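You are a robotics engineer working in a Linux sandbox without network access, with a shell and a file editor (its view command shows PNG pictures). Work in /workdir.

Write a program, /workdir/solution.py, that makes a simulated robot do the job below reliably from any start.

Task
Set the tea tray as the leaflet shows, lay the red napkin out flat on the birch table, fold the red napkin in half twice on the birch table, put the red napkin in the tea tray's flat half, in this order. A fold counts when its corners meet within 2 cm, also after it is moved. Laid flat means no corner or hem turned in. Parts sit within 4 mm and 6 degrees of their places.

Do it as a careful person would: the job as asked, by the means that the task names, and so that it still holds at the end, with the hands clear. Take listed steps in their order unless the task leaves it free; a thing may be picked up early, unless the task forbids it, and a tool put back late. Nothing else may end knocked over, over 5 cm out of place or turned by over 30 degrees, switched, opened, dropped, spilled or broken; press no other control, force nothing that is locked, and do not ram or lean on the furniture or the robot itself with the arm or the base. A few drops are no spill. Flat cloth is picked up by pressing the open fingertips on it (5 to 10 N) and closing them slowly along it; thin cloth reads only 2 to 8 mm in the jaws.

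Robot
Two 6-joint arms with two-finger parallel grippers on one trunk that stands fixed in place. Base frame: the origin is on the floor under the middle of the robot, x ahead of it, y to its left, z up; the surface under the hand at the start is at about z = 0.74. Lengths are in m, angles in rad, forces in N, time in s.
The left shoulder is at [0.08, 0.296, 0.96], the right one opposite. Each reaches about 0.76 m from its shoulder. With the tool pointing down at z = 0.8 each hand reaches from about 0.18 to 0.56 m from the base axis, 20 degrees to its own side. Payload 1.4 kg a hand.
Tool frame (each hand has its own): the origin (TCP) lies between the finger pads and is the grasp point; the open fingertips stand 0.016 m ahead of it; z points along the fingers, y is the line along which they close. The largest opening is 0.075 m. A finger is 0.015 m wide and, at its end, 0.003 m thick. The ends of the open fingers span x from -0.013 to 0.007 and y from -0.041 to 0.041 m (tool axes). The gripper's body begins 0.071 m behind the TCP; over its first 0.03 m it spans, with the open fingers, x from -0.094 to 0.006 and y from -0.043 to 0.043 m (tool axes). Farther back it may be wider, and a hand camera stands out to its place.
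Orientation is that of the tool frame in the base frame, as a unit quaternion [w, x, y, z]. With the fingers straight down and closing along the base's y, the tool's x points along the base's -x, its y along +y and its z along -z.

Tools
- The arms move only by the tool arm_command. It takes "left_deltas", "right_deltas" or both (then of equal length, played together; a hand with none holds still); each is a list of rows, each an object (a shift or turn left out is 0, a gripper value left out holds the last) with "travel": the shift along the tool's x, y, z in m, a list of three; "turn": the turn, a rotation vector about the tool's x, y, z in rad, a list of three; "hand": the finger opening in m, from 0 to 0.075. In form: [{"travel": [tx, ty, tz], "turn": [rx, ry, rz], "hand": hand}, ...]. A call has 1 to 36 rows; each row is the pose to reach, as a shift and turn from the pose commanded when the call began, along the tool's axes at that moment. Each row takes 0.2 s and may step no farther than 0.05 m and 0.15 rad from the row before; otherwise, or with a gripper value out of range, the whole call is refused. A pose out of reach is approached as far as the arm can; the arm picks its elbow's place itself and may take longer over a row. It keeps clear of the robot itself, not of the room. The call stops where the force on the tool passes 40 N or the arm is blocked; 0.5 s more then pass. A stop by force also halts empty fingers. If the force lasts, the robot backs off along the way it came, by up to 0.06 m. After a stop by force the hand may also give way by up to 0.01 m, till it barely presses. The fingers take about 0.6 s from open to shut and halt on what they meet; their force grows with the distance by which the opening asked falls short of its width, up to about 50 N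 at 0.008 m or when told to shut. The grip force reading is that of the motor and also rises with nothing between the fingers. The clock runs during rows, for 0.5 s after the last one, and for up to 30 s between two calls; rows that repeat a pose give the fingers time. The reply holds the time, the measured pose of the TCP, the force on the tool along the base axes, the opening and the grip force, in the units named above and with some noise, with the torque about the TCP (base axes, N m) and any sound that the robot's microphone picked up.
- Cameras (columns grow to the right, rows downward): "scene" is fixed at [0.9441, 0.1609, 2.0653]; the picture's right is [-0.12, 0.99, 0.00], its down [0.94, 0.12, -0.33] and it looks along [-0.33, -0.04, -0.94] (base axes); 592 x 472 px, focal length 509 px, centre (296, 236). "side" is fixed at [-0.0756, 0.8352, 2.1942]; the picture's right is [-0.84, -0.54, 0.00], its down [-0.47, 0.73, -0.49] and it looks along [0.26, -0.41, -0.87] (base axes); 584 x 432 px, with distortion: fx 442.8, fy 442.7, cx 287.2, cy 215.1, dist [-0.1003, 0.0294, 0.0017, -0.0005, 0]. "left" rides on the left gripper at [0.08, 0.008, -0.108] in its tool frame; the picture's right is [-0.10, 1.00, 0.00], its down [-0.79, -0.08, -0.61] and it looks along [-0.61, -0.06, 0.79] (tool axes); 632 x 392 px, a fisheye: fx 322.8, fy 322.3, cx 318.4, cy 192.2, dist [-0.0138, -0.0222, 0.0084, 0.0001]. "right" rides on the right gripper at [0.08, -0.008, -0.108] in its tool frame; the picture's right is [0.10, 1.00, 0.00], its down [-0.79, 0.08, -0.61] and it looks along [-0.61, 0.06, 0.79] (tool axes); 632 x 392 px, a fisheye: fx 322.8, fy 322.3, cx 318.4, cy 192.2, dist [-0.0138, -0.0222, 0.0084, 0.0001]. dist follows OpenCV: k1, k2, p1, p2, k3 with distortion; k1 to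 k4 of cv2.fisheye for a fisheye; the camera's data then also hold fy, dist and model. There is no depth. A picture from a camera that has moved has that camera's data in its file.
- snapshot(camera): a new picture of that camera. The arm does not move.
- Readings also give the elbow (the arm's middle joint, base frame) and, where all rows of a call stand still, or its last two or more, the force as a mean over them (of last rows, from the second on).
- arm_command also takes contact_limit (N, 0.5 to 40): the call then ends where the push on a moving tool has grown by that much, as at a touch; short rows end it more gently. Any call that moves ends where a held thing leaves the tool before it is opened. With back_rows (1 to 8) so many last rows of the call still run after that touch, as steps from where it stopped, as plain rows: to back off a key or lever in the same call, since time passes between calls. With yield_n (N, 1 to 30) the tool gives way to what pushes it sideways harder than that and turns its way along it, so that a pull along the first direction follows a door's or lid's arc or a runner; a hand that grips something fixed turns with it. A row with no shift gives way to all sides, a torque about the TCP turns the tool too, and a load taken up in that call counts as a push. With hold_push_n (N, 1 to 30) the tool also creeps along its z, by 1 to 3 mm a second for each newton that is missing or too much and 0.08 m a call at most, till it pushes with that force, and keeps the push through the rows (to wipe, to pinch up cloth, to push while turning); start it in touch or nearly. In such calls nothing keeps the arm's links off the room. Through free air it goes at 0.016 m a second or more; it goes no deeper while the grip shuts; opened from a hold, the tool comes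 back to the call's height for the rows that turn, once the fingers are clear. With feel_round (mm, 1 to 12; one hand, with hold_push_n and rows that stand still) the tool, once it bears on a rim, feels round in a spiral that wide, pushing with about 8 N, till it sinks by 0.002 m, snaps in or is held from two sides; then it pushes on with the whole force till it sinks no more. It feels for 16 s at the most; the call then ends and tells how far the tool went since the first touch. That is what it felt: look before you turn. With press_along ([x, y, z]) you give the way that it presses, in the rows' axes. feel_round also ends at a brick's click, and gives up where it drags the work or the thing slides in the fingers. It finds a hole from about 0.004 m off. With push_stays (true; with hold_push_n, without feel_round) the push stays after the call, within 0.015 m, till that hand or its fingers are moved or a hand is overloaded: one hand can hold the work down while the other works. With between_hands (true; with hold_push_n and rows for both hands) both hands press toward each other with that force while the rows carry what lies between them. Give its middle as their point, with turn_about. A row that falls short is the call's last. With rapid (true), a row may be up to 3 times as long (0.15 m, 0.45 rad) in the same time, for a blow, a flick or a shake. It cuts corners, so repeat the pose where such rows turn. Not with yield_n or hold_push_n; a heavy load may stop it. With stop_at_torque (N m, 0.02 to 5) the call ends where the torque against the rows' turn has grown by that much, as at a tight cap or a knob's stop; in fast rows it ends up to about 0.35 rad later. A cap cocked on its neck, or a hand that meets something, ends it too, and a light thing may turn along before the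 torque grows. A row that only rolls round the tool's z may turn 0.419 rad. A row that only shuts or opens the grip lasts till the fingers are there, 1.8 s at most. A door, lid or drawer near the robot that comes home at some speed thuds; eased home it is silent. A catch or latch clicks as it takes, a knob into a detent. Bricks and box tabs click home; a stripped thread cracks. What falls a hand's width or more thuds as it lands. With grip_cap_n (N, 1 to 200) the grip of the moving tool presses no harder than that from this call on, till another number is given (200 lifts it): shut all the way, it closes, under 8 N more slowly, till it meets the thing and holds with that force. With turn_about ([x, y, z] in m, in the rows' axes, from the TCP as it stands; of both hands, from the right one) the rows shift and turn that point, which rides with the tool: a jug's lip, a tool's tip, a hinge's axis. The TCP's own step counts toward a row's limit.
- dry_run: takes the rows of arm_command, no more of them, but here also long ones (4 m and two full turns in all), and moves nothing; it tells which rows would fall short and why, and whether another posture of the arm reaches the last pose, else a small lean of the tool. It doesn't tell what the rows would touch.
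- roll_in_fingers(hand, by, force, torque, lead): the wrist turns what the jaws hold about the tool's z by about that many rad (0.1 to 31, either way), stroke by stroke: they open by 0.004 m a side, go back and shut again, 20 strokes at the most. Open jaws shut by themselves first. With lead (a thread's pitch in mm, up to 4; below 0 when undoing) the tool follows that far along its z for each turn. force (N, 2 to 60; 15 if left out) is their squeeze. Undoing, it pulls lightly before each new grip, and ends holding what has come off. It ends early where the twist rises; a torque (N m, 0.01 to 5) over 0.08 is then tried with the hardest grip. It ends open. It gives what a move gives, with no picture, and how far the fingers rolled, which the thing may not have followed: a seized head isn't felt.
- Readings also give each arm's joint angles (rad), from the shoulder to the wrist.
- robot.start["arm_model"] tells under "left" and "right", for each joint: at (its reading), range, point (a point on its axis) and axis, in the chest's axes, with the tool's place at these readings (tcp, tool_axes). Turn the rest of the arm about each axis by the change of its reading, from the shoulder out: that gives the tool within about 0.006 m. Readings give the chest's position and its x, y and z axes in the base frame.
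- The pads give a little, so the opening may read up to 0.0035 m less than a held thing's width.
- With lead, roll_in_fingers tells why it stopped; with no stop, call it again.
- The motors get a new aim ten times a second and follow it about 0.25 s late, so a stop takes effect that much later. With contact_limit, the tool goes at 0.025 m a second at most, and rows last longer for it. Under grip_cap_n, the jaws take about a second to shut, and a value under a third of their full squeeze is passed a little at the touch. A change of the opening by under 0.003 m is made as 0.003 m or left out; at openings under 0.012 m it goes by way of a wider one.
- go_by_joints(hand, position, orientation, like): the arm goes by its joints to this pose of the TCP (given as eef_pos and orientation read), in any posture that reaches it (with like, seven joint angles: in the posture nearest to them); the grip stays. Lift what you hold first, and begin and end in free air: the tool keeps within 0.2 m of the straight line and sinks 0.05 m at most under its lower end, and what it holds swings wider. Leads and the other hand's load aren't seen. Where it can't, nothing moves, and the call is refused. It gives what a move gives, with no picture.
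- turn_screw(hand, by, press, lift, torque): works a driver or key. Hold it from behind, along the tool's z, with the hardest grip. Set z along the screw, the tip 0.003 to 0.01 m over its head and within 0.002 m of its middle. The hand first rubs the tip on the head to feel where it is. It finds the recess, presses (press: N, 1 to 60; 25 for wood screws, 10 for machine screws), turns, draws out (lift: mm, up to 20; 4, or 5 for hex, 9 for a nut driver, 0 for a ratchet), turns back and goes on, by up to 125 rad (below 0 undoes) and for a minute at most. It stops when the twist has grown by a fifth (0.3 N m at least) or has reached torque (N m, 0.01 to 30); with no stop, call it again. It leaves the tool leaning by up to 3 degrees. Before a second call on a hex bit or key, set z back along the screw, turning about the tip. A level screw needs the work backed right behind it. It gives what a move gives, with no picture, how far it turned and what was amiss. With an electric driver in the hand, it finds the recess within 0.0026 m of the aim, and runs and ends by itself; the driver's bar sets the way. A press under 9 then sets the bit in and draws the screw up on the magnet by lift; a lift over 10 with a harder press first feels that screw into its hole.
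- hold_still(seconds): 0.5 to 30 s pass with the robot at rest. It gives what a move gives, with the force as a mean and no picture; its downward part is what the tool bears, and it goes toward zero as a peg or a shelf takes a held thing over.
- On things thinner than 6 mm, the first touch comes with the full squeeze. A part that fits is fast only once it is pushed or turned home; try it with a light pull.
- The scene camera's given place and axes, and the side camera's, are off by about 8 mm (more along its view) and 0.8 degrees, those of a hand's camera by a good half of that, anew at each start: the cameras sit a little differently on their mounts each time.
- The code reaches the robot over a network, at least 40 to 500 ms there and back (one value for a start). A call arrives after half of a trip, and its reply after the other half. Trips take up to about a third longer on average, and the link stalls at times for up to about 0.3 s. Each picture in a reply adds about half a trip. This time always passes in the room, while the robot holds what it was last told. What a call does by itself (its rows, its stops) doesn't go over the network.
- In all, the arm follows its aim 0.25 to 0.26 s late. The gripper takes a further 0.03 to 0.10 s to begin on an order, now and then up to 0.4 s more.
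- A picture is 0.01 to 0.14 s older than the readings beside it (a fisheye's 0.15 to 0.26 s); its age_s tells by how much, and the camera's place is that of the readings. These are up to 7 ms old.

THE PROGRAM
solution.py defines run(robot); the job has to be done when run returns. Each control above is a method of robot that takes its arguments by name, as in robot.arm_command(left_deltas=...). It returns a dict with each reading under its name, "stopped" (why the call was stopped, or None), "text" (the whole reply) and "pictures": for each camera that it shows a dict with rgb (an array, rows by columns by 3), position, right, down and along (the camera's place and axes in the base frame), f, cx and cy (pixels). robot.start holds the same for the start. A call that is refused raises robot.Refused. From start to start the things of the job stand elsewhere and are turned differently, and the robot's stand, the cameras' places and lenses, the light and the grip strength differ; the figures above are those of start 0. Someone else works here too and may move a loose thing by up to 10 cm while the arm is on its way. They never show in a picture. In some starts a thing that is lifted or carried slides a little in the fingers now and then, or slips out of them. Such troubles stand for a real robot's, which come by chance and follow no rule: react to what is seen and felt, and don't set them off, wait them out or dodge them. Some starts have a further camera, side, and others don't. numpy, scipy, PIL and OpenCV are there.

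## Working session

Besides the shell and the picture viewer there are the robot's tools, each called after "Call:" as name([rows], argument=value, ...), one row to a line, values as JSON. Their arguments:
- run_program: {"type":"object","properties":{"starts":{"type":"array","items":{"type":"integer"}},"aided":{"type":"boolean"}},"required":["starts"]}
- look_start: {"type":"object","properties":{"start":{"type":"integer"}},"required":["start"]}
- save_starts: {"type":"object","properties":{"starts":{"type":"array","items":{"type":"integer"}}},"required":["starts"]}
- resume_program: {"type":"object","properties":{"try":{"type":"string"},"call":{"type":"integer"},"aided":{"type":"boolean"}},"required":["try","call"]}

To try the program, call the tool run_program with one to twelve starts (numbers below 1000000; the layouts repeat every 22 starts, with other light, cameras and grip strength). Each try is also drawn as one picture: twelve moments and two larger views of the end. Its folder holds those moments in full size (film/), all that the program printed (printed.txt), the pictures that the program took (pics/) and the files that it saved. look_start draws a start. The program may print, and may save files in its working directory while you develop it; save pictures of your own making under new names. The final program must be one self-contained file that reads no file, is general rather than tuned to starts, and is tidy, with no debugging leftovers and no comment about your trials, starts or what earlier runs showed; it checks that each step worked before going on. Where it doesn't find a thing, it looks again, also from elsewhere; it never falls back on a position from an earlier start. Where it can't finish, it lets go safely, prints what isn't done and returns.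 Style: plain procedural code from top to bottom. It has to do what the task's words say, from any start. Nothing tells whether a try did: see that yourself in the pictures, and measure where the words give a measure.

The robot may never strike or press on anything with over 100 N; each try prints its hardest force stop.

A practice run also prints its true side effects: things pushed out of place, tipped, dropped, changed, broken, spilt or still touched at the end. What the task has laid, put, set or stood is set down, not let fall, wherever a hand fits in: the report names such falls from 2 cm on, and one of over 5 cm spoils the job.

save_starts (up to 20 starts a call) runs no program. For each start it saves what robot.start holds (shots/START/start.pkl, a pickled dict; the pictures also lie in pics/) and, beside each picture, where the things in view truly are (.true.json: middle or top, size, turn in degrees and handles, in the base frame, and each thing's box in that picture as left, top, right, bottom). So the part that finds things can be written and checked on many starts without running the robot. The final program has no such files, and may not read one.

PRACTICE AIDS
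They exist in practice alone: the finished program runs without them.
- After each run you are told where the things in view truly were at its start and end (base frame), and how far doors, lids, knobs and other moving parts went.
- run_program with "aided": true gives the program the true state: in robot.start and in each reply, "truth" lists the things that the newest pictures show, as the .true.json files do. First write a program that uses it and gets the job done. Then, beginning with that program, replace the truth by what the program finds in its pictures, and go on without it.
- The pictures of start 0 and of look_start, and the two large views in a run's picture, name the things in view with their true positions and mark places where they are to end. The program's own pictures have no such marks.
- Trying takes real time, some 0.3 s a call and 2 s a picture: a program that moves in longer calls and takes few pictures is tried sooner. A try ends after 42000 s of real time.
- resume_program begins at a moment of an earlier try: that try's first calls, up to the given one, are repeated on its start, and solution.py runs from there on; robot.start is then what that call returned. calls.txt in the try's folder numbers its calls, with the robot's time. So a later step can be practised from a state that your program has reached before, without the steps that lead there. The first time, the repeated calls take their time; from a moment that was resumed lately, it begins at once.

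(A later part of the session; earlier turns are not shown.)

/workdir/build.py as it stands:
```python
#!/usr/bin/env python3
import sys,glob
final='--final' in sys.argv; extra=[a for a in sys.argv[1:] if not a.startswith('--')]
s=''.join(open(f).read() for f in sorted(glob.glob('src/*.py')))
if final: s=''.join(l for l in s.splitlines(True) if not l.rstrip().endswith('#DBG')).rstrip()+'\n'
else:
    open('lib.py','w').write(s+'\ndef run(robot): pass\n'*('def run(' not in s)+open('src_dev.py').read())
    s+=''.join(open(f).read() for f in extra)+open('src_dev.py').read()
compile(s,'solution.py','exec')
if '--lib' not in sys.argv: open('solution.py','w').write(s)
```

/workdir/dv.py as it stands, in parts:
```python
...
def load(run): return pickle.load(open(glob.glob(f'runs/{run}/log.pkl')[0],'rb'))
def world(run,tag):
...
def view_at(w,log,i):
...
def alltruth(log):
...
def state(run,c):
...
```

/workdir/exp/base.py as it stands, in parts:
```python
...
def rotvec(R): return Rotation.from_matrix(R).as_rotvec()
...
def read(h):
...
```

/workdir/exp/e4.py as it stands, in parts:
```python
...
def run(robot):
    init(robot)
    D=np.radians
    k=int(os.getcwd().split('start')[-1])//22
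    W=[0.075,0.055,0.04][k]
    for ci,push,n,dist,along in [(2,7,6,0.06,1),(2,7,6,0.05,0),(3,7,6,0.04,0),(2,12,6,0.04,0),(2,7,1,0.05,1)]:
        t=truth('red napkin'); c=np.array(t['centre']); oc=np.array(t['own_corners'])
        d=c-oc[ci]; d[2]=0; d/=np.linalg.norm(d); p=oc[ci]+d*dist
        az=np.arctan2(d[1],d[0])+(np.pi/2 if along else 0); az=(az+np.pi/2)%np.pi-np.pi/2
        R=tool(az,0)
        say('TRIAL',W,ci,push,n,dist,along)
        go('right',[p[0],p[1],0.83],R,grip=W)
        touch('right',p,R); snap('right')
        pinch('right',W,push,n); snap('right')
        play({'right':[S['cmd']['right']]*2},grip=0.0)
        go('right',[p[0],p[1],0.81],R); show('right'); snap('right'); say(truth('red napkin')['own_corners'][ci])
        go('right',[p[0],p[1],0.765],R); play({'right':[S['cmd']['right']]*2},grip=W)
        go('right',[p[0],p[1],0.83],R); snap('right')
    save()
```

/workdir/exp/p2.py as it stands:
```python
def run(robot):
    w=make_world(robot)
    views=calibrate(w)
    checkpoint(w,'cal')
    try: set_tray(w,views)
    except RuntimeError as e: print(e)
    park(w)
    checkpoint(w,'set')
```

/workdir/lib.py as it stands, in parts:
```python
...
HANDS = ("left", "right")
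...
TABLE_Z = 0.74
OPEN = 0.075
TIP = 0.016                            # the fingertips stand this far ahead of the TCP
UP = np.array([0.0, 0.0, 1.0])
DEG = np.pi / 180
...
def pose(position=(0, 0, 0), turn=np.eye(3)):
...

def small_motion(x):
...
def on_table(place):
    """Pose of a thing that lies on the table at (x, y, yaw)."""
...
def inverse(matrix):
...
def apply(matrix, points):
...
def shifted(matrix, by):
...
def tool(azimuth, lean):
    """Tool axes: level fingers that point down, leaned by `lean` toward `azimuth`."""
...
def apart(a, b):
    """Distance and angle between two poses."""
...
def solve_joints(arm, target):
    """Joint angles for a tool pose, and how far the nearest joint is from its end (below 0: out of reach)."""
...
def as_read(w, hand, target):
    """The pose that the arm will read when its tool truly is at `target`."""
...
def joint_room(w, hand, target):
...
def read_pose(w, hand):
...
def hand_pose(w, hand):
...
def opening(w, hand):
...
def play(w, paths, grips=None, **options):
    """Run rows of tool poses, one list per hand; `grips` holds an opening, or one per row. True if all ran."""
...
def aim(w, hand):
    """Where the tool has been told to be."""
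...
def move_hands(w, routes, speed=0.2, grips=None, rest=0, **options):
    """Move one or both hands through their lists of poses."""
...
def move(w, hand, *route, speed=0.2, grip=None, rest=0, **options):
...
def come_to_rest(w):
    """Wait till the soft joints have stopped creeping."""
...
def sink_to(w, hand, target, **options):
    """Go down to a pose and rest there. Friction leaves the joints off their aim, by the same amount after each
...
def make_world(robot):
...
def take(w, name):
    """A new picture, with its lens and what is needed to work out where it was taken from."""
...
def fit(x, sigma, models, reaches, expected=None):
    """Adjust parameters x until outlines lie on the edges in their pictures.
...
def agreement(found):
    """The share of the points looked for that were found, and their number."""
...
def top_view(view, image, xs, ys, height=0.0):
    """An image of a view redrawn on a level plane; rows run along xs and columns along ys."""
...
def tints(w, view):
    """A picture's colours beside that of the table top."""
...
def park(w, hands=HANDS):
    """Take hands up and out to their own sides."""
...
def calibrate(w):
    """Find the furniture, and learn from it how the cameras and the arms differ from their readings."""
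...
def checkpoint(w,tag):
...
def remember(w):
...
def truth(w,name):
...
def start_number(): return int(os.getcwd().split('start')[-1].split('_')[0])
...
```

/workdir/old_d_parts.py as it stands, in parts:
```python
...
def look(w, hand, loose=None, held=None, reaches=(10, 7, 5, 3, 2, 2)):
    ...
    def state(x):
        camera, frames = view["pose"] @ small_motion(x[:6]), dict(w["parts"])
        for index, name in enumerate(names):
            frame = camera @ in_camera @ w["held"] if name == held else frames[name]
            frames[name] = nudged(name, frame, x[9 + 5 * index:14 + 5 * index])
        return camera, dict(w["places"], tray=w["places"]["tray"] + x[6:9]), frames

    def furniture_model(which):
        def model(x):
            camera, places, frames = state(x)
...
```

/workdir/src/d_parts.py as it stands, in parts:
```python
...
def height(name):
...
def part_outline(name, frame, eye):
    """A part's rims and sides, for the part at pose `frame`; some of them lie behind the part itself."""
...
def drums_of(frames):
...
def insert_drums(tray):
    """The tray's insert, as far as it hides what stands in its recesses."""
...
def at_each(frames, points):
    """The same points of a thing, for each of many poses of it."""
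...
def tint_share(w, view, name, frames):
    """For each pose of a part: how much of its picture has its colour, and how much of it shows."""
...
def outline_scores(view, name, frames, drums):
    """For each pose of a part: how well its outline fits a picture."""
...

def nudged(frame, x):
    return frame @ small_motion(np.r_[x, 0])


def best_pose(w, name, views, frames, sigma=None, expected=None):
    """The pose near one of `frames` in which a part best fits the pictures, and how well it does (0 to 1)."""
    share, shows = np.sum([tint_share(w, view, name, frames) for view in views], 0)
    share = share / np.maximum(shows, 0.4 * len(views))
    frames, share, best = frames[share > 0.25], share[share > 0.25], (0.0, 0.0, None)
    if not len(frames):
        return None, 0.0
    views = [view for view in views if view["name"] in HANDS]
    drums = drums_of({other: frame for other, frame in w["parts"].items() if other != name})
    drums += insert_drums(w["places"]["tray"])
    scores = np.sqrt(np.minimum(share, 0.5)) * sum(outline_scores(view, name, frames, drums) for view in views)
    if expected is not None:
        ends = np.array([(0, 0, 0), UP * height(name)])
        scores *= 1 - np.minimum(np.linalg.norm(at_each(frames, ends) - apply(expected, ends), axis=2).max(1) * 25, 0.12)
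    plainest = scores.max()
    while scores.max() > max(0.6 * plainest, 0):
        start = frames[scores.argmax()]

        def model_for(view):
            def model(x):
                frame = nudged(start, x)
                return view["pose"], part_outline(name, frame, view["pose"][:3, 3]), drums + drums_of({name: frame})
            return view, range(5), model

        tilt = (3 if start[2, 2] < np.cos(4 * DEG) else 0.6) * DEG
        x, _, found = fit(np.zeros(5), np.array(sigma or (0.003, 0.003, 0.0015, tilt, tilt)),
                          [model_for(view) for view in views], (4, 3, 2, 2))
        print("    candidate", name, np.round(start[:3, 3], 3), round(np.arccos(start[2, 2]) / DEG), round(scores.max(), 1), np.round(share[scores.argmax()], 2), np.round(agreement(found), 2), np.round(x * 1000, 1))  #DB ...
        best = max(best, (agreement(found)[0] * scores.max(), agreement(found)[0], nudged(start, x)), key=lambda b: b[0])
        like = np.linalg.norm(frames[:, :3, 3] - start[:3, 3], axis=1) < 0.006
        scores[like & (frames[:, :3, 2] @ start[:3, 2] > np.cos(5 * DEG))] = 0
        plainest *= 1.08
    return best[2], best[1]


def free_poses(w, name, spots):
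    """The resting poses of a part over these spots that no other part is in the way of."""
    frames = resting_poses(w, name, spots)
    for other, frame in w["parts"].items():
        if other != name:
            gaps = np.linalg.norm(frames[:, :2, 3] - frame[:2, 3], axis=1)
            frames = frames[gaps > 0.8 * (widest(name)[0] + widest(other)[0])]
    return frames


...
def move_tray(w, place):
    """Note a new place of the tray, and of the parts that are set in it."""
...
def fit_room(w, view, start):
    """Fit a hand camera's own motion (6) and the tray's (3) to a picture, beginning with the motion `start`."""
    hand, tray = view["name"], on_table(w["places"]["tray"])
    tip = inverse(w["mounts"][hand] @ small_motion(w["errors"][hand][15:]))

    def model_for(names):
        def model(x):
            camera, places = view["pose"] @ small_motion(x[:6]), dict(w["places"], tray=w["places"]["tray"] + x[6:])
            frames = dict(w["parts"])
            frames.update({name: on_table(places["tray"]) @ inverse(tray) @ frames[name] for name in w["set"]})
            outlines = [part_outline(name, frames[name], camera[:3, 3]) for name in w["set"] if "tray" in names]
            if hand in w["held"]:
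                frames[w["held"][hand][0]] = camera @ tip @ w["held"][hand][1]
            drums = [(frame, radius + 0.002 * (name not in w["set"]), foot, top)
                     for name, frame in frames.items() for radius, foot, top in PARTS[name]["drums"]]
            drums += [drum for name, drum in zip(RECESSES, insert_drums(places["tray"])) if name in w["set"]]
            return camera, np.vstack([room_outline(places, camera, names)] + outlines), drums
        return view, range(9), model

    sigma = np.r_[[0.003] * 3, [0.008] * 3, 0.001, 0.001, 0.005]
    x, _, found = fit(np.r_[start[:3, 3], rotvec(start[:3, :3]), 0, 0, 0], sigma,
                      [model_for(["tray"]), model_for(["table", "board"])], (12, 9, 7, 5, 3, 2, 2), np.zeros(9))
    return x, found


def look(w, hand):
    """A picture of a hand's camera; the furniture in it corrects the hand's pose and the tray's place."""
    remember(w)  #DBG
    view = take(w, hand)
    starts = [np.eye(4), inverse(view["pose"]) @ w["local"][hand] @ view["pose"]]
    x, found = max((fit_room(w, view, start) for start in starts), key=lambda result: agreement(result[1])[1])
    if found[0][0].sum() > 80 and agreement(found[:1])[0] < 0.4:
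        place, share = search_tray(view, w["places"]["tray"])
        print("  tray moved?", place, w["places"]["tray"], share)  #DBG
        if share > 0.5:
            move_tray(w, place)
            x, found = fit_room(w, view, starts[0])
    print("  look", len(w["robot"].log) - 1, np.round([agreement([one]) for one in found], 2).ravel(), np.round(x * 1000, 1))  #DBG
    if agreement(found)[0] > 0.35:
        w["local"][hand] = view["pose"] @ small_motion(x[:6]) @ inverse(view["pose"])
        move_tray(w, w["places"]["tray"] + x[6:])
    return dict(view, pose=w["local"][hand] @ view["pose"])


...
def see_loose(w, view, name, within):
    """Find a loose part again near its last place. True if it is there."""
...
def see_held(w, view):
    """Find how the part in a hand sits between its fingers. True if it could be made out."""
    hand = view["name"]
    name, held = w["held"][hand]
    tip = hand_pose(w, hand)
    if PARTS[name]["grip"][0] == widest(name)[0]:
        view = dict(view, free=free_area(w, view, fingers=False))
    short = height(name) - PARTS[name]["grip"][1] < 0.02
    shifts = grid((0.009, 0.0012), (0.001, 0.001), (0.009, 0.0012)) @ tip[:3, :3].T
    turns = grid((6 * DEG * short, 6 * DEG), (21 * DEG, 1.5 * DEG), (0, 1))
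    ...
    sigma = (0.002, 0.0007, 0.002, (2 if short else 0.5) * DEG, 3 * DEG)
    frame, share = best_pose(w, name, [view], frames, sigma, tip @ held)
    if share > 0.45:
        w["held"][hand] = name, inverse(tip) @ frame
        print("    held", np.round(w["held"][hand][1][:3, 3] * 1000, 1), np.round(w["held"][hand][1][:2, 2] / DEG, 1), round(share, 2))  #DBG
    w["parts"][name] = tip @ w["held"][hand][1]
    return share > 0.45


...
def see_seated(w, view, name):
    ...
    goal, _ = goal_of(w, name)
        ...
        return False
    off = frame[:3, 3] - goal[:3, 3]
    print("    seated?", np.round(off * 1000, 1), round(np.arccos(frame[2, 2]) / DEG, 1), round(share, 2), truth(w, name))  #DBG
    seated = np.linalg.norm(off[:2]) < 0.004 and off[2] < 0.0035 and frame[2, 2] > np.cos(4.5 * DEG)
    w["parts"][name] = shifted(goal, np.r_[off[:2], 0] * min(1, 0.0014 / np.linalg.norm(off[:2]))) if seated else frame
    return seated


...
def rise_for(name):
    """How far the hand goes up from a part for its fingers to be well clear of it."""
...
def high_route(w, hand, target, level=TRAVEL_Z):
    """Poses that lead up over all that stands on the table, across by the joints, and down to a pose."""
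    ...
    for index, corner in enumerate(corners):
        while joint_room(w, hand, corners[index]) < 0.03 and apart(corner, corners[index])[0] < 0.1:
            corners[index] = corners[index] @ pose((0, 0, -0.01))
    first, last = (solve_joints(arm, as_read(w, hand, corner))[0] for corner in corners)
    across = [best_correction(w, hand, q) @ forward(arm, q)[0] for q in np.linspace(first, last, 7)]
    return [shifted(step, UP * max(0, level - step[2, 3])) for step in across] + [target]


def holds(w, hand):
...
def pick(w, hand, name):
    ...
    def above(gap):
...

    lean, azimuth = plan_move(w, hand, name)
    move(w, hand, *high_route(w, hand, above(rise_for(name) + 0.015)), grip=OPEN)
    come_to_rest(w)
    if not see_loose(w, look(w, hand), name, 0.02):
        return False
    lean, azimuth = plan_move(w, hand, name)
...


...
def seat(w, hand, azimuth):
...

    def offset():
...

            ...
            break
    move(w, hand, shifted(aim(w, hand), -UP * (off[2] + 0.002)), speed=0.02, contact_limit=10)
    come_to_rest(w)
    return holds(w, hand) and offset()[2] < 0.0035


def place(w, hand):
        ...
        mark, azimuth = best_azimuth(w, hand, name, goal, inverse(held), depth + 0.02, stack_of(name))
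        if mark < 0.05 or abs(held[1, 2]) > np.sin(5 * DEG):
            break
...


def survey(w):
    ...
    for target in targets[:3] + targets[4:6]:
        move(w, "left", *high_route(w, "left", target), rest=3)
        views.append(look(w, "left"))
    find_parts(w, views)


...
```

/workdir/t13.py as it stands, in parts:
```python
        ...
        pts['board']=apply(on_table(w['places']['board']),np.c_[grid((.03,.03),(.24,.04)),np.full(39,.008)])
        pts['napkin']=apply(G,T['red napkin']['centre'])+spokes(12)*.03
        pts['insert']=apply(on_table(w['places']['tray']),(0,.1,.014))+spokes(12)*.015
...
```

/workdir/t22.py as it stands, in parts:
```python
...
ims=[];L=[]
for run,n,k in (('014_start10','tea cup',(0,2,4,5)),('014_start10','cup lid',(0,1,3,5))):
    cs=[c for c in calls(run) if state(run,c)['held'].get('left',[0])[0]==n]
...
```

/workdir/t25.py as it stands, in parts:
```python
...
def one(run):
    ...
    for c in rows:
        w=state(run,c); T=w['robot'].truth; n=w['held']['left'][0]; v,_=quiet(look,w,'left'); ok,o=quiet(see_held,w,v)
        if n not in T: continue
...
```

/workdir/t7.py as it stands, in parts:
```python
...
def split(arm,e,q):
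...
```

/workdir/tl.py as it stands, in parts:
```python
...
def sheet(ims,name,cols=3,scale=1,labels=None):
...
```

View /workdir/v/a.png

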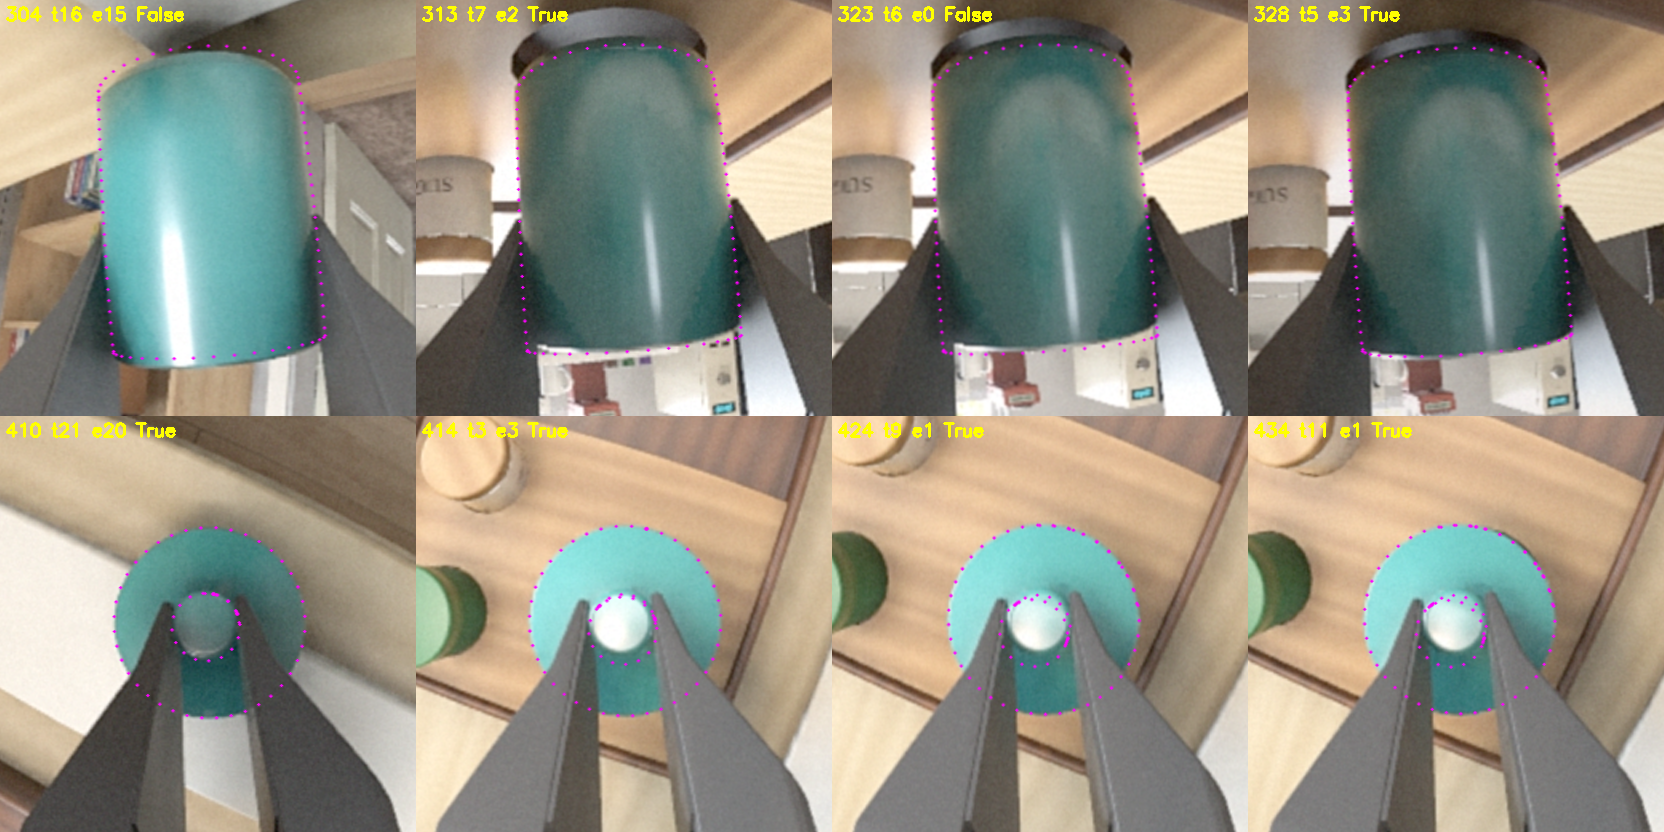

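```bash
cd /workdir && python3 - <<'E'
s=open('src/d_parts.py').read()
def rep(a,b):
    global s
    assert s.count(a)==1,(s.count(a),a); s=s.replace(a,b)
# part fit as its own function
i=s.index('def nudged'); j=s.index('def free_poses')
s=s[:i]+'''def nudged(frame, x):
    return frame @ small_motion(np.r_[x, 0])


def other_drums(w, name):
    return drums_of({other: frame for other, frame in w["parts"].items() if other != name}) + insert_drums(w["places"]["tray"])


def fit_part(w, name, views, start, sigma):
    """Refine a part's pose; also tells how well it fits (0 to 1)."""
    drums = other_drums(w, name)

    def model_for(view):
        def model(x):
            frame = nudged(start, x)
            return view["pose"], part_outline(name, frame, view["pose"][:3, 3]), drums + drums_of({name: frame})
        return view, range(5), model

    x, _, found = fit(np.zeros(5), np.array(sigma), [model_for(view) for view in views], (4, 3, 2, 2))
    return nudged(start, x), agreement(found)[0]


def best_pose(w, name, views, frames, sigma=None, expected=None):
    """The pose near one of `frames` in which a part best fits the pictures, and how well it does (0 to 1)."""
    share, shows = np.sum([tint_share(w, view, name, frames) for view in views], 0)
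    share = share / np.maximum(shows, 0.4 * len(views))
    frames, share, best = frames[share > 0.25], share[share > 0.25], (0.0, None, 0.0)
    if not len(frames):
        return best[1:]
    views, drums = [view for view in views if view["name"] in HANDS], other_drums(w, name)
    scores = np.sqrt(np.minimum(share, 0.5)) * sum(outline_scores(view, name, frames, drums) for view in views)
    if expected is not None:
        ends = np.array([(0, 0, 0), UP * height(name)])
        scores *= 1 - np.minimum(np.linalg.norm(at_each(frames, ends) - apply(expected, ends), axis=2).max(1) * 25, 0.12)
    plainest = scores.max()
    while scores.max() > max(0.6 * plainest, 0):
        start = frames[scores.argmax()]
        tilt = (3 if start[2, 2] < np.cos(4 * DEG) else 0.6) * DEG
        frame, fits = fit_part(w, name, views, start, sigma or (0.003, 0.003, 0.0015, tilt, tilt))
        best = max(best, (fits * scores.max(), frame, fits), key=lambda entry: entry[0])
        like = np.linalg.norm(frames[:, :3, 3] - start[:3, 3], axis=1) < 0.006
        scores[like & (frames[:, :3, 2] @ start[:3, 2] > np.cos(5 * DEG))] = 0
        plainest *= 1.08
    return best[1:]


'''+s[j:]
rep('''    """Fit a hand camera's own motion (6) and the tray's (3) to a picture, beginning with the motion `start`."""''',
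'''    """Fit to a picture a hand camera's own motion (6), the tray's (3) and that of the part set last (2)."""''')
rep('''tray=w["places"]["tray"] + x[6:])
            frames = dict(w["parts"])
''','''tray=w["places"]["tray"] + x[6:9])
            frames = dict(w["parts"])
            frames.update({name: shifted(frames[name], np.r_[x[9:], 0]) for name in w["set"][-1:]})
''')
rep("        return view, range(9), model\n\n    sigma = np.r_[[0.003] * 3, [0.008] * 3, 0.001, 0.001, 0.005]","        return view, range(11), model\n\n    sigma = np.r_[[0.003] * 3, [0.008] * 3, 0.001, 0.001, 0.005, 0.0005, 0.0005]")
rep("rotvec(start[:3, :3]), 0, 0, 0], sigma,","rotvec(start[:3, :3]), np.zeros(5)], sigma,")
rep("(12, 9, 7, 5, 3, 2, 2), np.zeros(9))","(12, 9, 7, 5, 3, 2, 2), np.zeros(11))")
rep('''        move_tray(w, w["places"]["tray"] + x[6:])
''','''        move_tray(w, w["places"]["tray"] + x[6:9])
        w["parts"].update({name: shifted(w["parts"][name], np.r_[x[9:], 0]) for name in w["set"][-1:]})
''')
rep('''    """Find how the part in a hand sits between its fingers. True if it could be made out."""''','''    """Find how the part in a hand sits between its fingers; it counts as unmoved unless another pose fits much better."""''')
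rep('''    if share > 0.45:
        w["held"][hand] = name, inverse(tip) @ frame
        print("    held", np.round(w["held"][hand][1][:3, 3] * 1000, 1), np.round(w["held"][hand][1][:2, 2] / DEG, 1), round(share, 2))  #DBG
    w["parts"][name] = tip @ w["held"][hand][1]
    return share > 0.45
''','''    unmoved, old_share = fit_part(w, name, [view], tip @ held, (0.0005, 0.0005, 0.0005, 0.2 * DEG, 0.4 * DEG))
    w["parts"][name] = frame if share > max(0.35, old_share + 0.12) else unmoved
    w["held"][hand] = name, inverse(tip) @ w["parts"][name]
    print("    held", np.round(w["held"][hand][1][:3, 3] * 1000, 1), np.round(w["held"][hand][1][:2, 2] / DEG, 1), round(share, 2), round(old_share, 2))  #DBG
''')
rep('''    off = frame[:3, 3] - goal[:3, 3]
''','''    off = (frame @ middle - goal @ middle)[:3, 3]
''')
rep('''frame[2, 2] > np.cos(4.5 * DEG)
    w["parts"][name] = shifted(goal, np.r_[off[:2], 0] * min(1, 0.0014 / np.linalg.norm(off[:2]))) if seated else frame''',
'''frame[2, 2] > np.cos(6.5 * DEG)
    w["parts"][name] = goal if seated else frame''')
rep('''        while joint_room(w, hand, corners[index]) < 0.03 and apart(corner, corners[index])[0] < 0.1:
            corners[index] = corners[index] @ pose((0, 0, -0.01))
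    first, last = (solve_joints(arm, as_read(w, hand, corner))[0] for corner in corners)
''','''        drawn_back = [corner @ pose((0, 0, -back)) for back in np.arange(0, 0.1, 0.01)]
        corners[index] = max(drawn_back, key=lambda end: min(0.05, joint_room(w, hand, end)))
    first, last = (np.clip(solve_joints(arm, as_read(w, hand, end))[0], *(arm["range"] + (0.08, -0.08)).T) for end in corners)
''')
rep('''    return [shifted(step, UP * max(0, level - step[2, 3])) for step in across] + [target]
''','''    return [shifted(step, UP * max(0, level - 0.02 - step[2, 3])) for step in across] + [target]


def travel(w, hand, target, **options):
    """Go to a pose by the high route, and come to rest. True if the hand has got there."""
    done = any(move(w, hand, *high_route(w, hand, target), **options) for _ in range(3))
    come_to_rest(w)
    return done
''')
rep('''    move(w, hand, *high_route(w, hand, above(rise_for(name) + 0.015)), grip=OPEN)
    come_to_rest(w)
    if not see_loose(w, look(w, hand), name, 0.02):
''','''    if not (travel(w, hand, above(rise_for(name) + 0.015), grip=OPEN) and see_loose(w, look(w, hand), name, 0.02)):
''')
rep('''        move(w, "left", *high_route(w, "left", target), rest=3)
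''','''        travel(w, "left", target)
''')
rep('''    move(w, hand, shifted(aim(w, hand), -UP * (off[2] + 0.002)), speed=0.02, contact_limit=10)
    come_to_rest(w)
    return holds(w, hand) and offset()[2] < 0.0035
''','''    for level in (depth - 0.006, -0.002)[int(depth < 0.015):]:
        move(w, hand, shifted(aim(w, hand), UP * (level - off[2])), speed=0.02, contact_limit=10)
        come_to_rest(w)
        off = offset()
        if not holds(w, hand) or off[2] > max(level, 0) + 0.0035:
            return False
    return True
''')
rep("if mark < 0.05 or abs(held[1, 2]) > np.sin(5 * DEG):","if mark < 0.05 or abs(held[1, 2]) > np.sin(5 * DEG) or held[0, 2] > np.sin(12 * DEG):")
open('src/d_parts.py','w').write(s)
t=open('t25.py').read()
t=t.replace("w=state(run,c); T=","w=state(run,c); T=")
open('t25.py','w').write(t)
E
./build.py exp/p2.py; python3 t25.py 014_start12 | grep "infuser\|cup lid\|pot lid"; sed -n 1,200p exp/base.py | head -5; ls exp; grep -l "hold_push" exp/*
```

```text
import numpy as np, cv2, pickle
from scipy.spatial.transform import Rotation
np.set_printoptions(precision=4,suppress=True,linewidth=160)
DOWN=np.diag([-1.,1,-1])
S={'log':[]}
base.py
c1.py
e1.py
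e2.py
e3.py
e4.py
p1.py
p2.py
s1.py
exp/e3.py
exp/e4.pyAttributeError: 'float' object has no attribute 'rint'

The above exception was the direct cause of the following exception:

Traceback (most recent call last):
TypeError: loop of ufunc does not support argument 0 of type float which has no callable rint method

During handling of the above exception, another exception occurred:

AttributeError: 'float' object has no attribute 'rint'

The above exception was the direct cause of the following exception:

Traceback (most recent call last):
  File "/workdir/t25.py", line 21, in <module>
    for run in sys.argv[1:]: one(run)
                             ~~~^^^^^
  File "/workdir/t25.py", line 20, in one
    a=np.array(a); print(run[4:],n[:13].ljust(13),len(a),'err',np.round(a[:,:3].mean(0),1),'sd',np.round(a[:,:3].std(0),1),'below',np.round(a[:,3:5].mean(0),1),'tilt',np.round([a[:,5].mean(),a[:,5].std()],1),'ok',round(a[:,6].mean(),1))
                                                               ~~~~~~~~^^^^^^^^^^^^^^^^^^^
TypeError: loop of ufunc does not support argument 0 of type float which has no callable rint method
```

```bash
cd /workdir && sed -i 's/,ok\])/,1])/' t25.py && python3 t25.py 014_start12 | grep "infuser\|cup lid\|pot lid"
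cat > t26.py <<'E'
from dv import *
ims=[];L=[]
for run in ('014_start6','014_start9','014_start10','014_start12','014_start17','012_start7'):
    log=load(run); w=world(run,'cal'); T=alltruth(log); V=views(w,log[:36],('scene','right'))
    c=np.array(T['red napkin']['centre'])
    xs=c[0]+np.linspace(.22,-.22,440); ys=c[1]+np.linspace(.22,-.22,440)
    best=max(V,key=lambda v:top_view(v,v['free'],xs[100:-100],ys[100:-100]).mean()+.001*(v['name']=='right')*v['pose'][2,3])
    im=np.clip(top_view(best,best['rgb'],xs,ys,.005),0,255).astype(np.uint8).copy()
    for k,p in enumerate(T['red napkin']['own_corners']):
        q=(int((ys[0]-p[1])*1000),int((xs[0]-p[0])*1000)); cv2.circle(im,q,4,(0,255,0),1); cv2.putText(im,f'{k}:{(p[2]-.74)*1000:.0f}',q,0,.45,(0,0,255),1)
    ims.append(im); L.append(run[4:]+best['name'])
sheet(ims,'a',3,1.2,L)
E
python3 t26.py
```

```text
start12 sugar pot lid 4 err [-1.2  1.  -0.6] sd [0.3 0.1 0.4] below [-1.2  0.6] tilt [-0.3  0.4] ok 1.0
start12 tea infuser   12 err [-0.1  0.3 -0.4] sd [0.9 0.3 0.7] below [-1.8  0.1] tilt [-1.   0.9] ok 1.0
start12 cup lid       4 err [-2.1  0.1 -0.2] sd [0.2 0.3 0.4] below [-2.2  0.3] tilt [-2.2  0.6] ok 1.0
```

View /workdir/v/a.png

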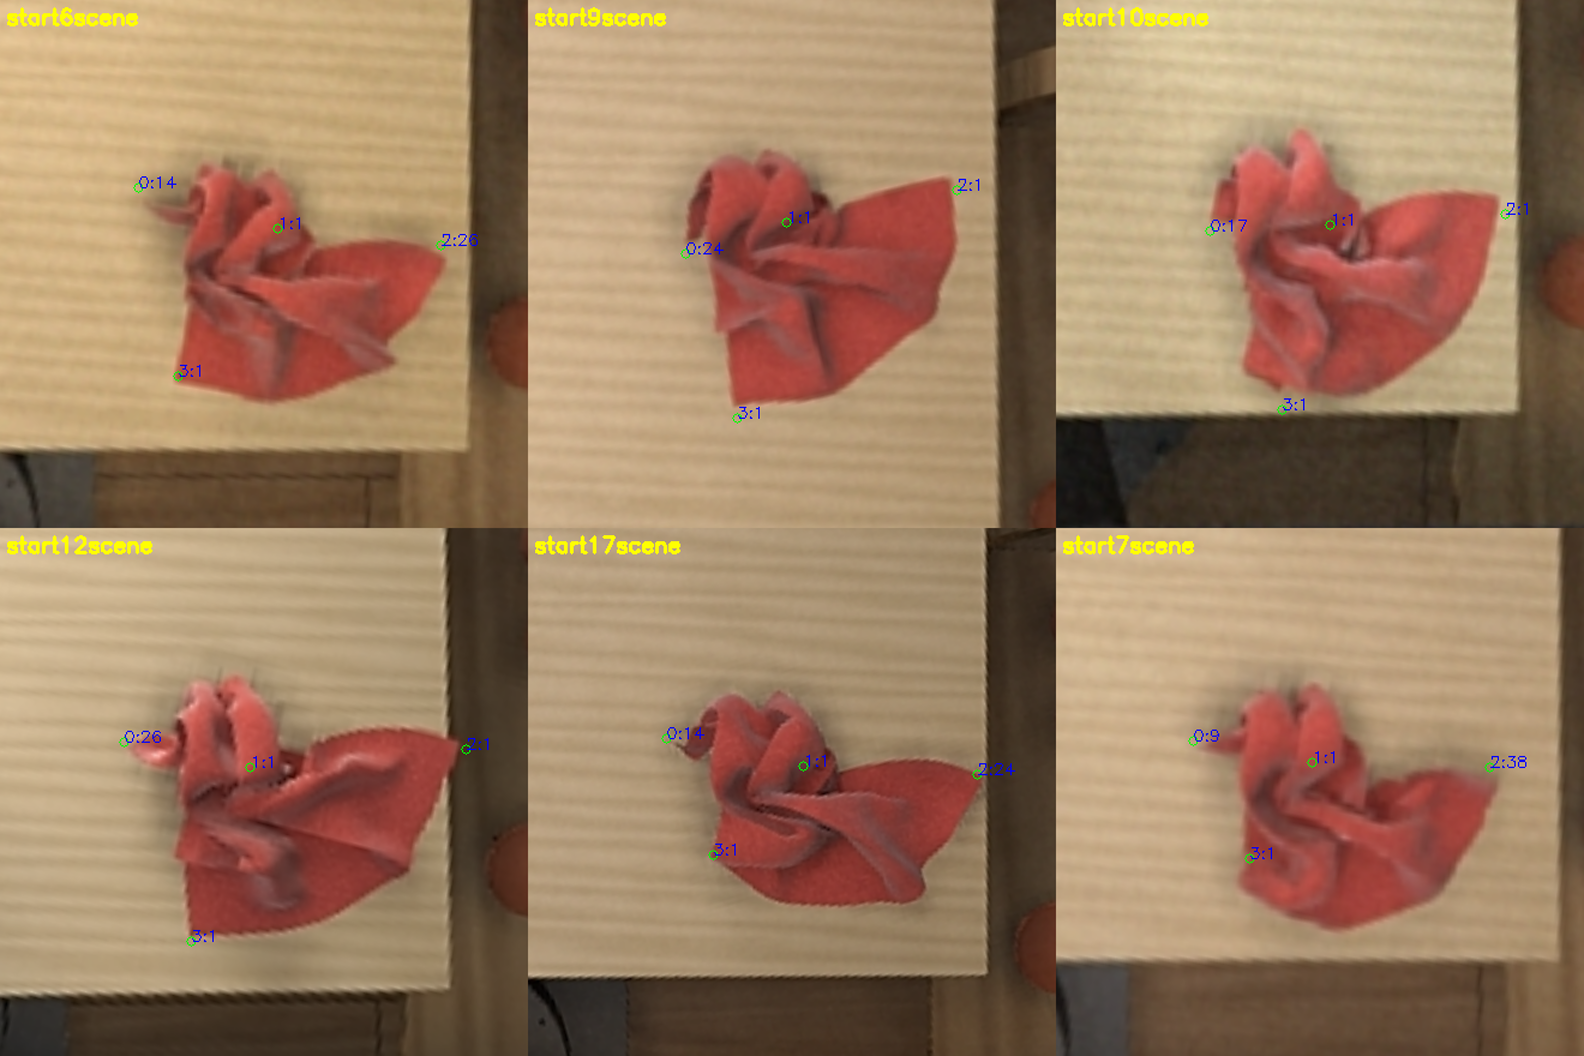

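```bash
cd /workdir && cat exp/e4.py | head -60; sed -n 1,40p tl.py | grep -n "def sheet" -A14
```

```text
import os
def touch(h,p,R,lim=5):
    go(h,[p[0],p[1],0.775],R)
    go(h,[p[0],p[1],0.74],R,step=0.005,settle=0,contact_limit=lim); show(h,'touch')
def pinch(h,w0,push=7,n=6):
    c=S['cmd'][h]
    r=play({h:[c+(w0,)]*4+[c+(w0*(1-(i+1)/n),) for i in range(n)]+[c+(0,)]*2},hold_push_n=push); show(h,'pinch')
    S['cmd'][h]=read(h)
def run(robot):
    init(robot)
    D=np.radians
    k=int(os.getcwd().split('start')[-1])//22
    W=[0.075,0.055,0.04][k]
    for ci,push,n,dist,along in [(2,7,6,0.06,1),(2,7,6,0.05,0),(3,7,6,0.04,0),(2,12,6,0.04,0),(2,7,1,0.05,1)]:
        t=truth('red napkin'); c=np.array(t['centre']); oc=np.array(t['own_corners'])
        d=c-oc[ci]; d[2]=0; d/=np.linalg.norm(d); p=oc[ci]+d*dist
        az=np.arctan2(d[1],d[0])+(np.pi/2 if along else 0); az=(az+np.pi/2)%np.pi-np.pi/2
        R=tool(az,0)
        say('TRIAL',W,ci,push,n,dist,along)
        go('right',[p[0],p[1],0.83],R,grip=W)
        touch('right',p,R); snap('right')
        pinch('right',W,push,n); snap('right')
        play({'right':[S['cmd']['right']]*2},grip=0.0)
        go('right',[p[0],p[1],0.81],R); show('right'); snap('right'); say(truth('red napkin')['own_corners'][ci])
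        go('right',[p[0],p[1],0.765],R); play({'right':[S['cmd']['right']]*2},grip=W)
        go('right',[p[0],p[1],0.83],R); snap('right')
    save()
6:def sheet(ims,name,cols=3,scale=1,labels=None):
7-    ims=[np.ascontiguousarray(i[:,:,::-1]) for i in ims]
8-    h=max(i.shape[0] for i in ims); w=max(i.shape[1] for i in ims)
9-    out=np.zeros((h*((len(ims)+cols-1)//cols),w*cols,3),np.uint8)
10-    for k,i in enumerate(ims):
11-        cv2.putText(i,str(labels[k] if labels else k),(5,20),0,0.6,(0,255,255),2)
12-        out[k//cols*h:k//cols*h+i.shape[0],k%cols*w:k%cols*w+i.shape[1]]=i
13-    cv2.imwrite('v/'+name+'.png',cv2.resize(out,None,fx=scale,fy=scale,interpolation=cv2.INTER_AREA if scale<1 else cv2.INTER_CUBIC))
```

```bash
cd /workdir && cat > src/e_cloth.py <<'E'


# ---------------------------------------------------------------- seeing the napkin

CELL = 0.002                               # of the map on which the napkin is drawn


def map_axes(w):
    table = w["places"]["table"]
    return table[0] + np.arange(-0.48, 0.3, CELL), table[1] + np.arange(-0.68, 0.4, CELL)


def red_map(w, view, level=0.002):
    """Where on the table a picture shows the napkin, and where it shows anything at all."""
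    xs, ys = map_axes(w)
    tint = top_view(view, tints(w, view), xs, ys, level)
    shows = top_view(view, view["free"], xs, ys, level) > 0.99
    return shows & (tint[..., 0] > 0.27) & (tint[..., 1] > -0.08), shows


def napkin_outline(w, red):
    """The outline of the largest red patch, anticlockwise."""
    xs, ys = map_axes(w)
    red = cv2.morphologyEx(np.uint8(red), cv2.MORPH_CLOSE, np.ones((3, 3), np.uint8))
    contours = cv2.findContours(red, cv2.RETR_EXTERNAL, cv2.CHAIN_APPROX_NONE)[0]
    cells = max(contours, key=cv2.contourArea)[:, 0]
    return np.c_[xs[cells[:, 1]], ys[cells[:, 0]]]


# ---------------------------------------------------------------- handling cloth

def fingertips(spot, azimuth, lean, gap=0.0):
    """The tool's pose when its fingertips are `gap` over a spot of the table."""
    axes = tool(azimuth, lean)
    return pose((spot[0], spot[1], TABLE_Z + gap) - axes @ (np.clip(0.04 * lean, -0.006, 0.007), 0, TIP), axes)


def press(w, hand, widths, force=7):
    """Press the fingertips on the table while they go through these openings."""
    here = aim(w, hand)
    return play(w, {hand: [here] * len(widths)}, {hand: widths}, hold_push_n=force, press_along=(-here[2, :3]).tolist(),
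                grip_cap_n=200)


def pinch(w, hand, spot, azimuth, lean, width=0.055):
    """Take up a pleat of cloth. True if there is some between the fingers."""
    travel(w, hand, fingertips(spot, azimuth, lean, 0.05), grip=width)
    sink_to(w, hand, fingertips(spot, azimuth, lean, 0.025))
    move(w, hand, fingertips(spot, azimuth, lean, 0.006), speed=0.04)
    press(w, hand, np.r_[[width] * 8, np.linspace(width, 0, 7)])
    print("  pinch", hand, opening(w, hand), np.round((hand_pose(w, hand) - fingertips(spot, azimuth, lean))[:3, 3] * 1000, 1))  #DBG
    return opening(w, hand) > 0.0009
E
cat > exp/cx.py <<'E'

def tcorners(w):
    T=w['robot'].truth; tb=T['birch table']['top']
    G=on_table(w['places']['table'])@inverse(on_table(np.r_[tb[:2],0]))
    return apply(G,T['red napkin']['own_corners'])
def shot(w,tag,cams=('scene',)):
    remember(w)
    for c in cams: take(w,c)
    t=w['robot'].truth['red napkin']; c=np.array(t['own_corners'])
    print('SHOT',len(w['robot'].log)-len(cams),tag,'t',w['robot'].t,'open',t['lies_open'],'top',t['top_z'],'sides',np.round(np.linalg.norm(c-np.roll(c,-1,0),axis=1)*1000),'z',np.round((c[:,2]-.74)*1000),'w',opening(w,'left'),opening(w,'right'))
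def az_of(d): return np.arctan2(d[1],d[0])
def way(a): return np.array([np.cos(a),np.sin(a)])
def lean_for(w,hand,spot,az,gap=0,leans=(10,20,0,30,35,40,45)):
    return max(leans,key=lambda l:min(.15,joint_room(w,hand,fingertips(spot,az,l*DEG,gap))))*DEG
def resync(w,hands=HANDS):
    come_to_rest(w)
    for h in hands: w['commanded'][h]=read_pose(w,h)
E
cat > exp/c2.py <<'E'
def run(robot):
    w=make_world(robot); calibrate(w); checkpoint(w,'cal'); k=start_number()//22
    shot(w,'start'); c=tcorners(w)[:,:2]
    inw={'left':-45*DEG,'right':130*DEG}; C={'left':c[3],'right':c[2]}
    inset=[.035,.025,.035,.025][k]; width=[.055,.045,.055,.045][k]
    az={'left':-45*DEG,'right':40*DEG}
    for h in ('right','left'):
        p=C[h]+inset*way(inw[h]); pinch(w,h,p,az[h],lean_for(w,h,p,az[h]),width); shot(w,'pinched',(h,))
    move_hands(w,{h:[shifted(aim(w,h),.08*UP)] for h in HANDS},speed=.1); resync(w); shot(w,'lifted',('scene','left','right'))
    tb=w['places']['table']; near=tb[0]-.4; y=tb[1]-.26; half=[.118,.125,.118,.125][k]
    def both(u,gap,lean): return {h:[fingertips((near+u,y+s*half),-45*DEG if gap<.2 else -25*DEG,lean*DEG,gap)] for h,s in (('left',1),('right',-1))}
    move_hands(w,both(.3,.34,50),speed=.15,rest=5); shot(w,'hang',('scene','left','right'))
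    move_hands(w,both(.38,.32,50),speed=.15,rest=5)
    move_hands(w,both(.21,.16,35),speed=.12); shot(w,'half')
    move_hands(w,both(.05,.012,20),speed=.12,rest=2); shot(w,'laid',('scene','left','right'))
    if k<2:
        move_hands(w,both(.04,.004,20),speed=.05); play(w,{h:[aim(w,h)]*3 for h in HANDS},{h:.055 for h in HANDS})
    else:
        for h in HANDS: press(w,h,np.r_[[0]*6,np.linspace(0,width+.01,5)],4)
    move_hands(w,{h:[shifted(aim(w,h),.06*UP)] for h in HANDS},speed=.08); resync(w); shot(w,'released',('left','right'))
    park(w); shot(w,'flat'); checkpoint(w,'flat')
E
cat > cs.py <<'E'
# cs.py RUN [tags] [cams] : sheet of SHOT pictures; scene pictures are redrawn from above
from dv import *
import sys,re
def topim(w,v,res=.002,level=.002):
    tb=w['places']['table']; xs=tb[0]+np.arange(.08,-.44,-res); ys=tb[1]+np.arange(.2 if '-w' in sys.argv else -.0,-.62,-res)
    return np.clip(top_view(v,v['rgb'],xs,ys,level),0,255).astype(np.uint8).copy()
if __name__=='__main__':
    a=[x for x in sys.argv[1:] if x[0]!='-']; tags=a[1].split(',') if len(a)>1 and a[1]!='all' else None; cams=a[2].split(',') if len(a)>2 else ['scene']
    ims=[];L=[];cols=0
    for d in sorted(sum([glob.glob(f'runs/{x}*') for x in a[0].split(',')],[])):
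        run=d[5:]; n=0; log=load(run)
        for l in open(d+'/dbg.txt'):
            if l.startswith('SHOT') and (tags is None or l.split()[2] in tags):
                c=int(l.split()[1]); w=state(run,c)
                while c<len(log) and log[c][0]=='snapshot':
                    if log[c][1]['camera'] in cams:
                        v=view_at(w,log,c)
                        im=topim(w,v) if v['name']=='scene' else cv2.resize(np.uint8(255*(v['rgb'][:,120:520]/255)**.8),(310,260),interpolation=cv2.INTER_AREA) if v['name'] in HANDS else cv2.resize(np.uint8(v['rgb']),(310,260))
                        ims.append(im); L.append(f'{run[9:]} {l.split()[2]} {v["name"][0]}'); n+=1
                    c+=1
        cols=max(cols,n)
    cols=int(a[3]) if len(a)>3 else min(cols,6)
    sheet(ims,'a',cols,float(a[4]) if len(a)>4 else 1,L)
E
./build.py exp/cx.py exp/c2.py
```

```text
(no output)
```

Call:
run_program(starts=[9,53], aided=true)

```text
start 9: the program ran to its end; ended at 135 s after 76 calls; force stops 0; side effects: none; picture: runs/015_start9/film.png
truly, at the start (base frame, m): wooden tea tray middle [0.502, 0.376, 0.751], turned -91.0 degrees; tea cup middle [0.284, 0.558, 0.784], turned 169.0 degrees; mint tea tin middle [0.285, 0.292, 0.778], turned 147.0 degrees; sugar pot middle [0.276, 0.215, 0.77], turned 24.0 degrees; tea infuser middle [0.315, 0.46, 0.775], turned -90.0 degrees; cup lid middle [0.266, 0.382, 0.761], turned -172.0 degrees; sugar pot lid middle [0.315, 0.127, 0.757], turned -90.0 degrees; red napkin middle [0.469, -0.254, 0.758], its own corners [[0.477, -0.165, 0.764], [0.503, -0.249, 0.741], [0.53, -0.391, 0.741], [0.34, -0.208, 0.741]], 36% lying open; birch table top [0.63, 0.17, 0.74], turned -90.0 degrees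; tea tray's flat half top [0.501, 0.3, 0.745], turned -91.0 degrees; drying board middle [0.315, 0.34, 0.744], turned -90.0 degrees
truly, at the end (base frame, m): wooden tea tray middle [0.502, 0.376, 0.751], turned -91.0 degrees; tea cup middle [0.284, 0.558, 0.784], turned 169.0 degrees; mint tea tin middle [0.285, 0.292, 0.778], turned 147.0 degrees; sugar pot middle [0.276, 0.215, 0.77], turned 24.0 degrees; tea infuser middle [0.315, 0.46, 0.775], turned -90.0 degrees; cup lid middle [0.266, 0.382, 0.761], turned -172.0 degrees; sugar pot lid middle [0.315, 0.127, 0.757], turned -90.0 degrees; red napkin middle [0.338, -0.093, 0.745], its own corners [[0.475, 0.069, 0.741], [0.438, -0.187, 0.741], [0.242, -0.256, 0.742], [0.228, 0.051, 0.741]], 73% lying open; birch table top [0.63, 0.17, 0.74], turned -90.0 degrees; tea tray's flat half top [0.501, 0.3, 0.745], turned -91.0 degrees; moisture meter middle [0.25, -0.617, 0.91], turned 90.0 degrees; copper watering jug middle [0.038, -0.681, 0.962], turned -70.0 degrees; drying board middle [0.315, 0.34, 0.744], turned -90.0 degrees; seedling tray middle [0.52, -0.66, 0.934], turned 90.0 degrees; soaking bowl middle [-0.17, -0.63, 0.928], turned 90.0 degrees

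start 53: the program ran to its end; ended at 136 s after 77 calls; force stops 0; side effects: none; picture: runs/015_start53/film.png
truly, at the start (base frame, m): wooden tea tray middle [0.502, 0.376, 0.751], turned -91.0 degrees; tea cup middle [0.284, 0.558, 0.784], turned 169.0 degrees; mint tea tin middle [0.285, 0.292, 0.778], turned 147.0 degrees; sugar pot middle [0.276, 0.215, 0.77], turned 24.0 degrees; tea infuser middle [0.315, 0.46, 0.775], turned -90.0 degrees; cup lid middle [0.266, 0.382, 0.761], turned -172.0 degrees; sugar pot lid middle [0.315, 0.127, 0.757], turned -90.0 degrees; red napkin middle [0.469, -0.253, 0.758], its own corners [[0.477, -0.165, 0.764], [0.503, -0.249, 0.741], [0.531, -0.391, 0.741], [0.34, -0.208, 0.741]], 36% lying open; birch table top [0.63, 0.17, 0.74], turned -90.0 degrees; tea tray's flat half top [0.501, 0.3, 0.745], turned -91.0 degrees; drying board middle [0.315, 0.34, 0.744], turned -90.0 degrees
truly, at the end (base frame, m): wooden tea tray middle [0.502, 0.376, 0.751], turned -91.0 degrees; tea cup middle [0.284, 0.558, 0.784], turned 169.0 degrees; mint tea tin middle [0.285, 0.292, 0.778], turned 147.0 degrees; sugar pot middle [0.276, 0.215, 0.77], turned 24.0 degrees; tea infuser middle [0.315, 0.46, 0.775], turned -90.0 degrees; cup lid middle [0.266, 0.382, 0.761], turned -172.0 degrees; sugar pot lid middle [0.315, 0.127, 0.757], turned -90.0 degrees; red napkin middle [0.365, -0.094, 0.744], its own corners [[0.509, 0.044, 0.741], [0.498, -0.256, 0.749], [0.239, -0.224, 0.741], [0.234, 0.076, 0.741]], 83% lying open; birch table top [0.63, 0.17, 0.74], turned -90.0 degrees; tea tray's flat half top [0.501, 0.3, 0.745], turned -91.0 degrees; moisture meter middle [0.25, -0.617, 0.91], turned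 90.0 degrees; copper watering jug middle [0.038, -0.681, 0.962], turned -70.0 degrees; drying board middle [0.315, 0.34, 0.744], turned -90.0 degrees; seedling tray middle [0.52, -0.66, 0.934], turned 90.0 degrees
```

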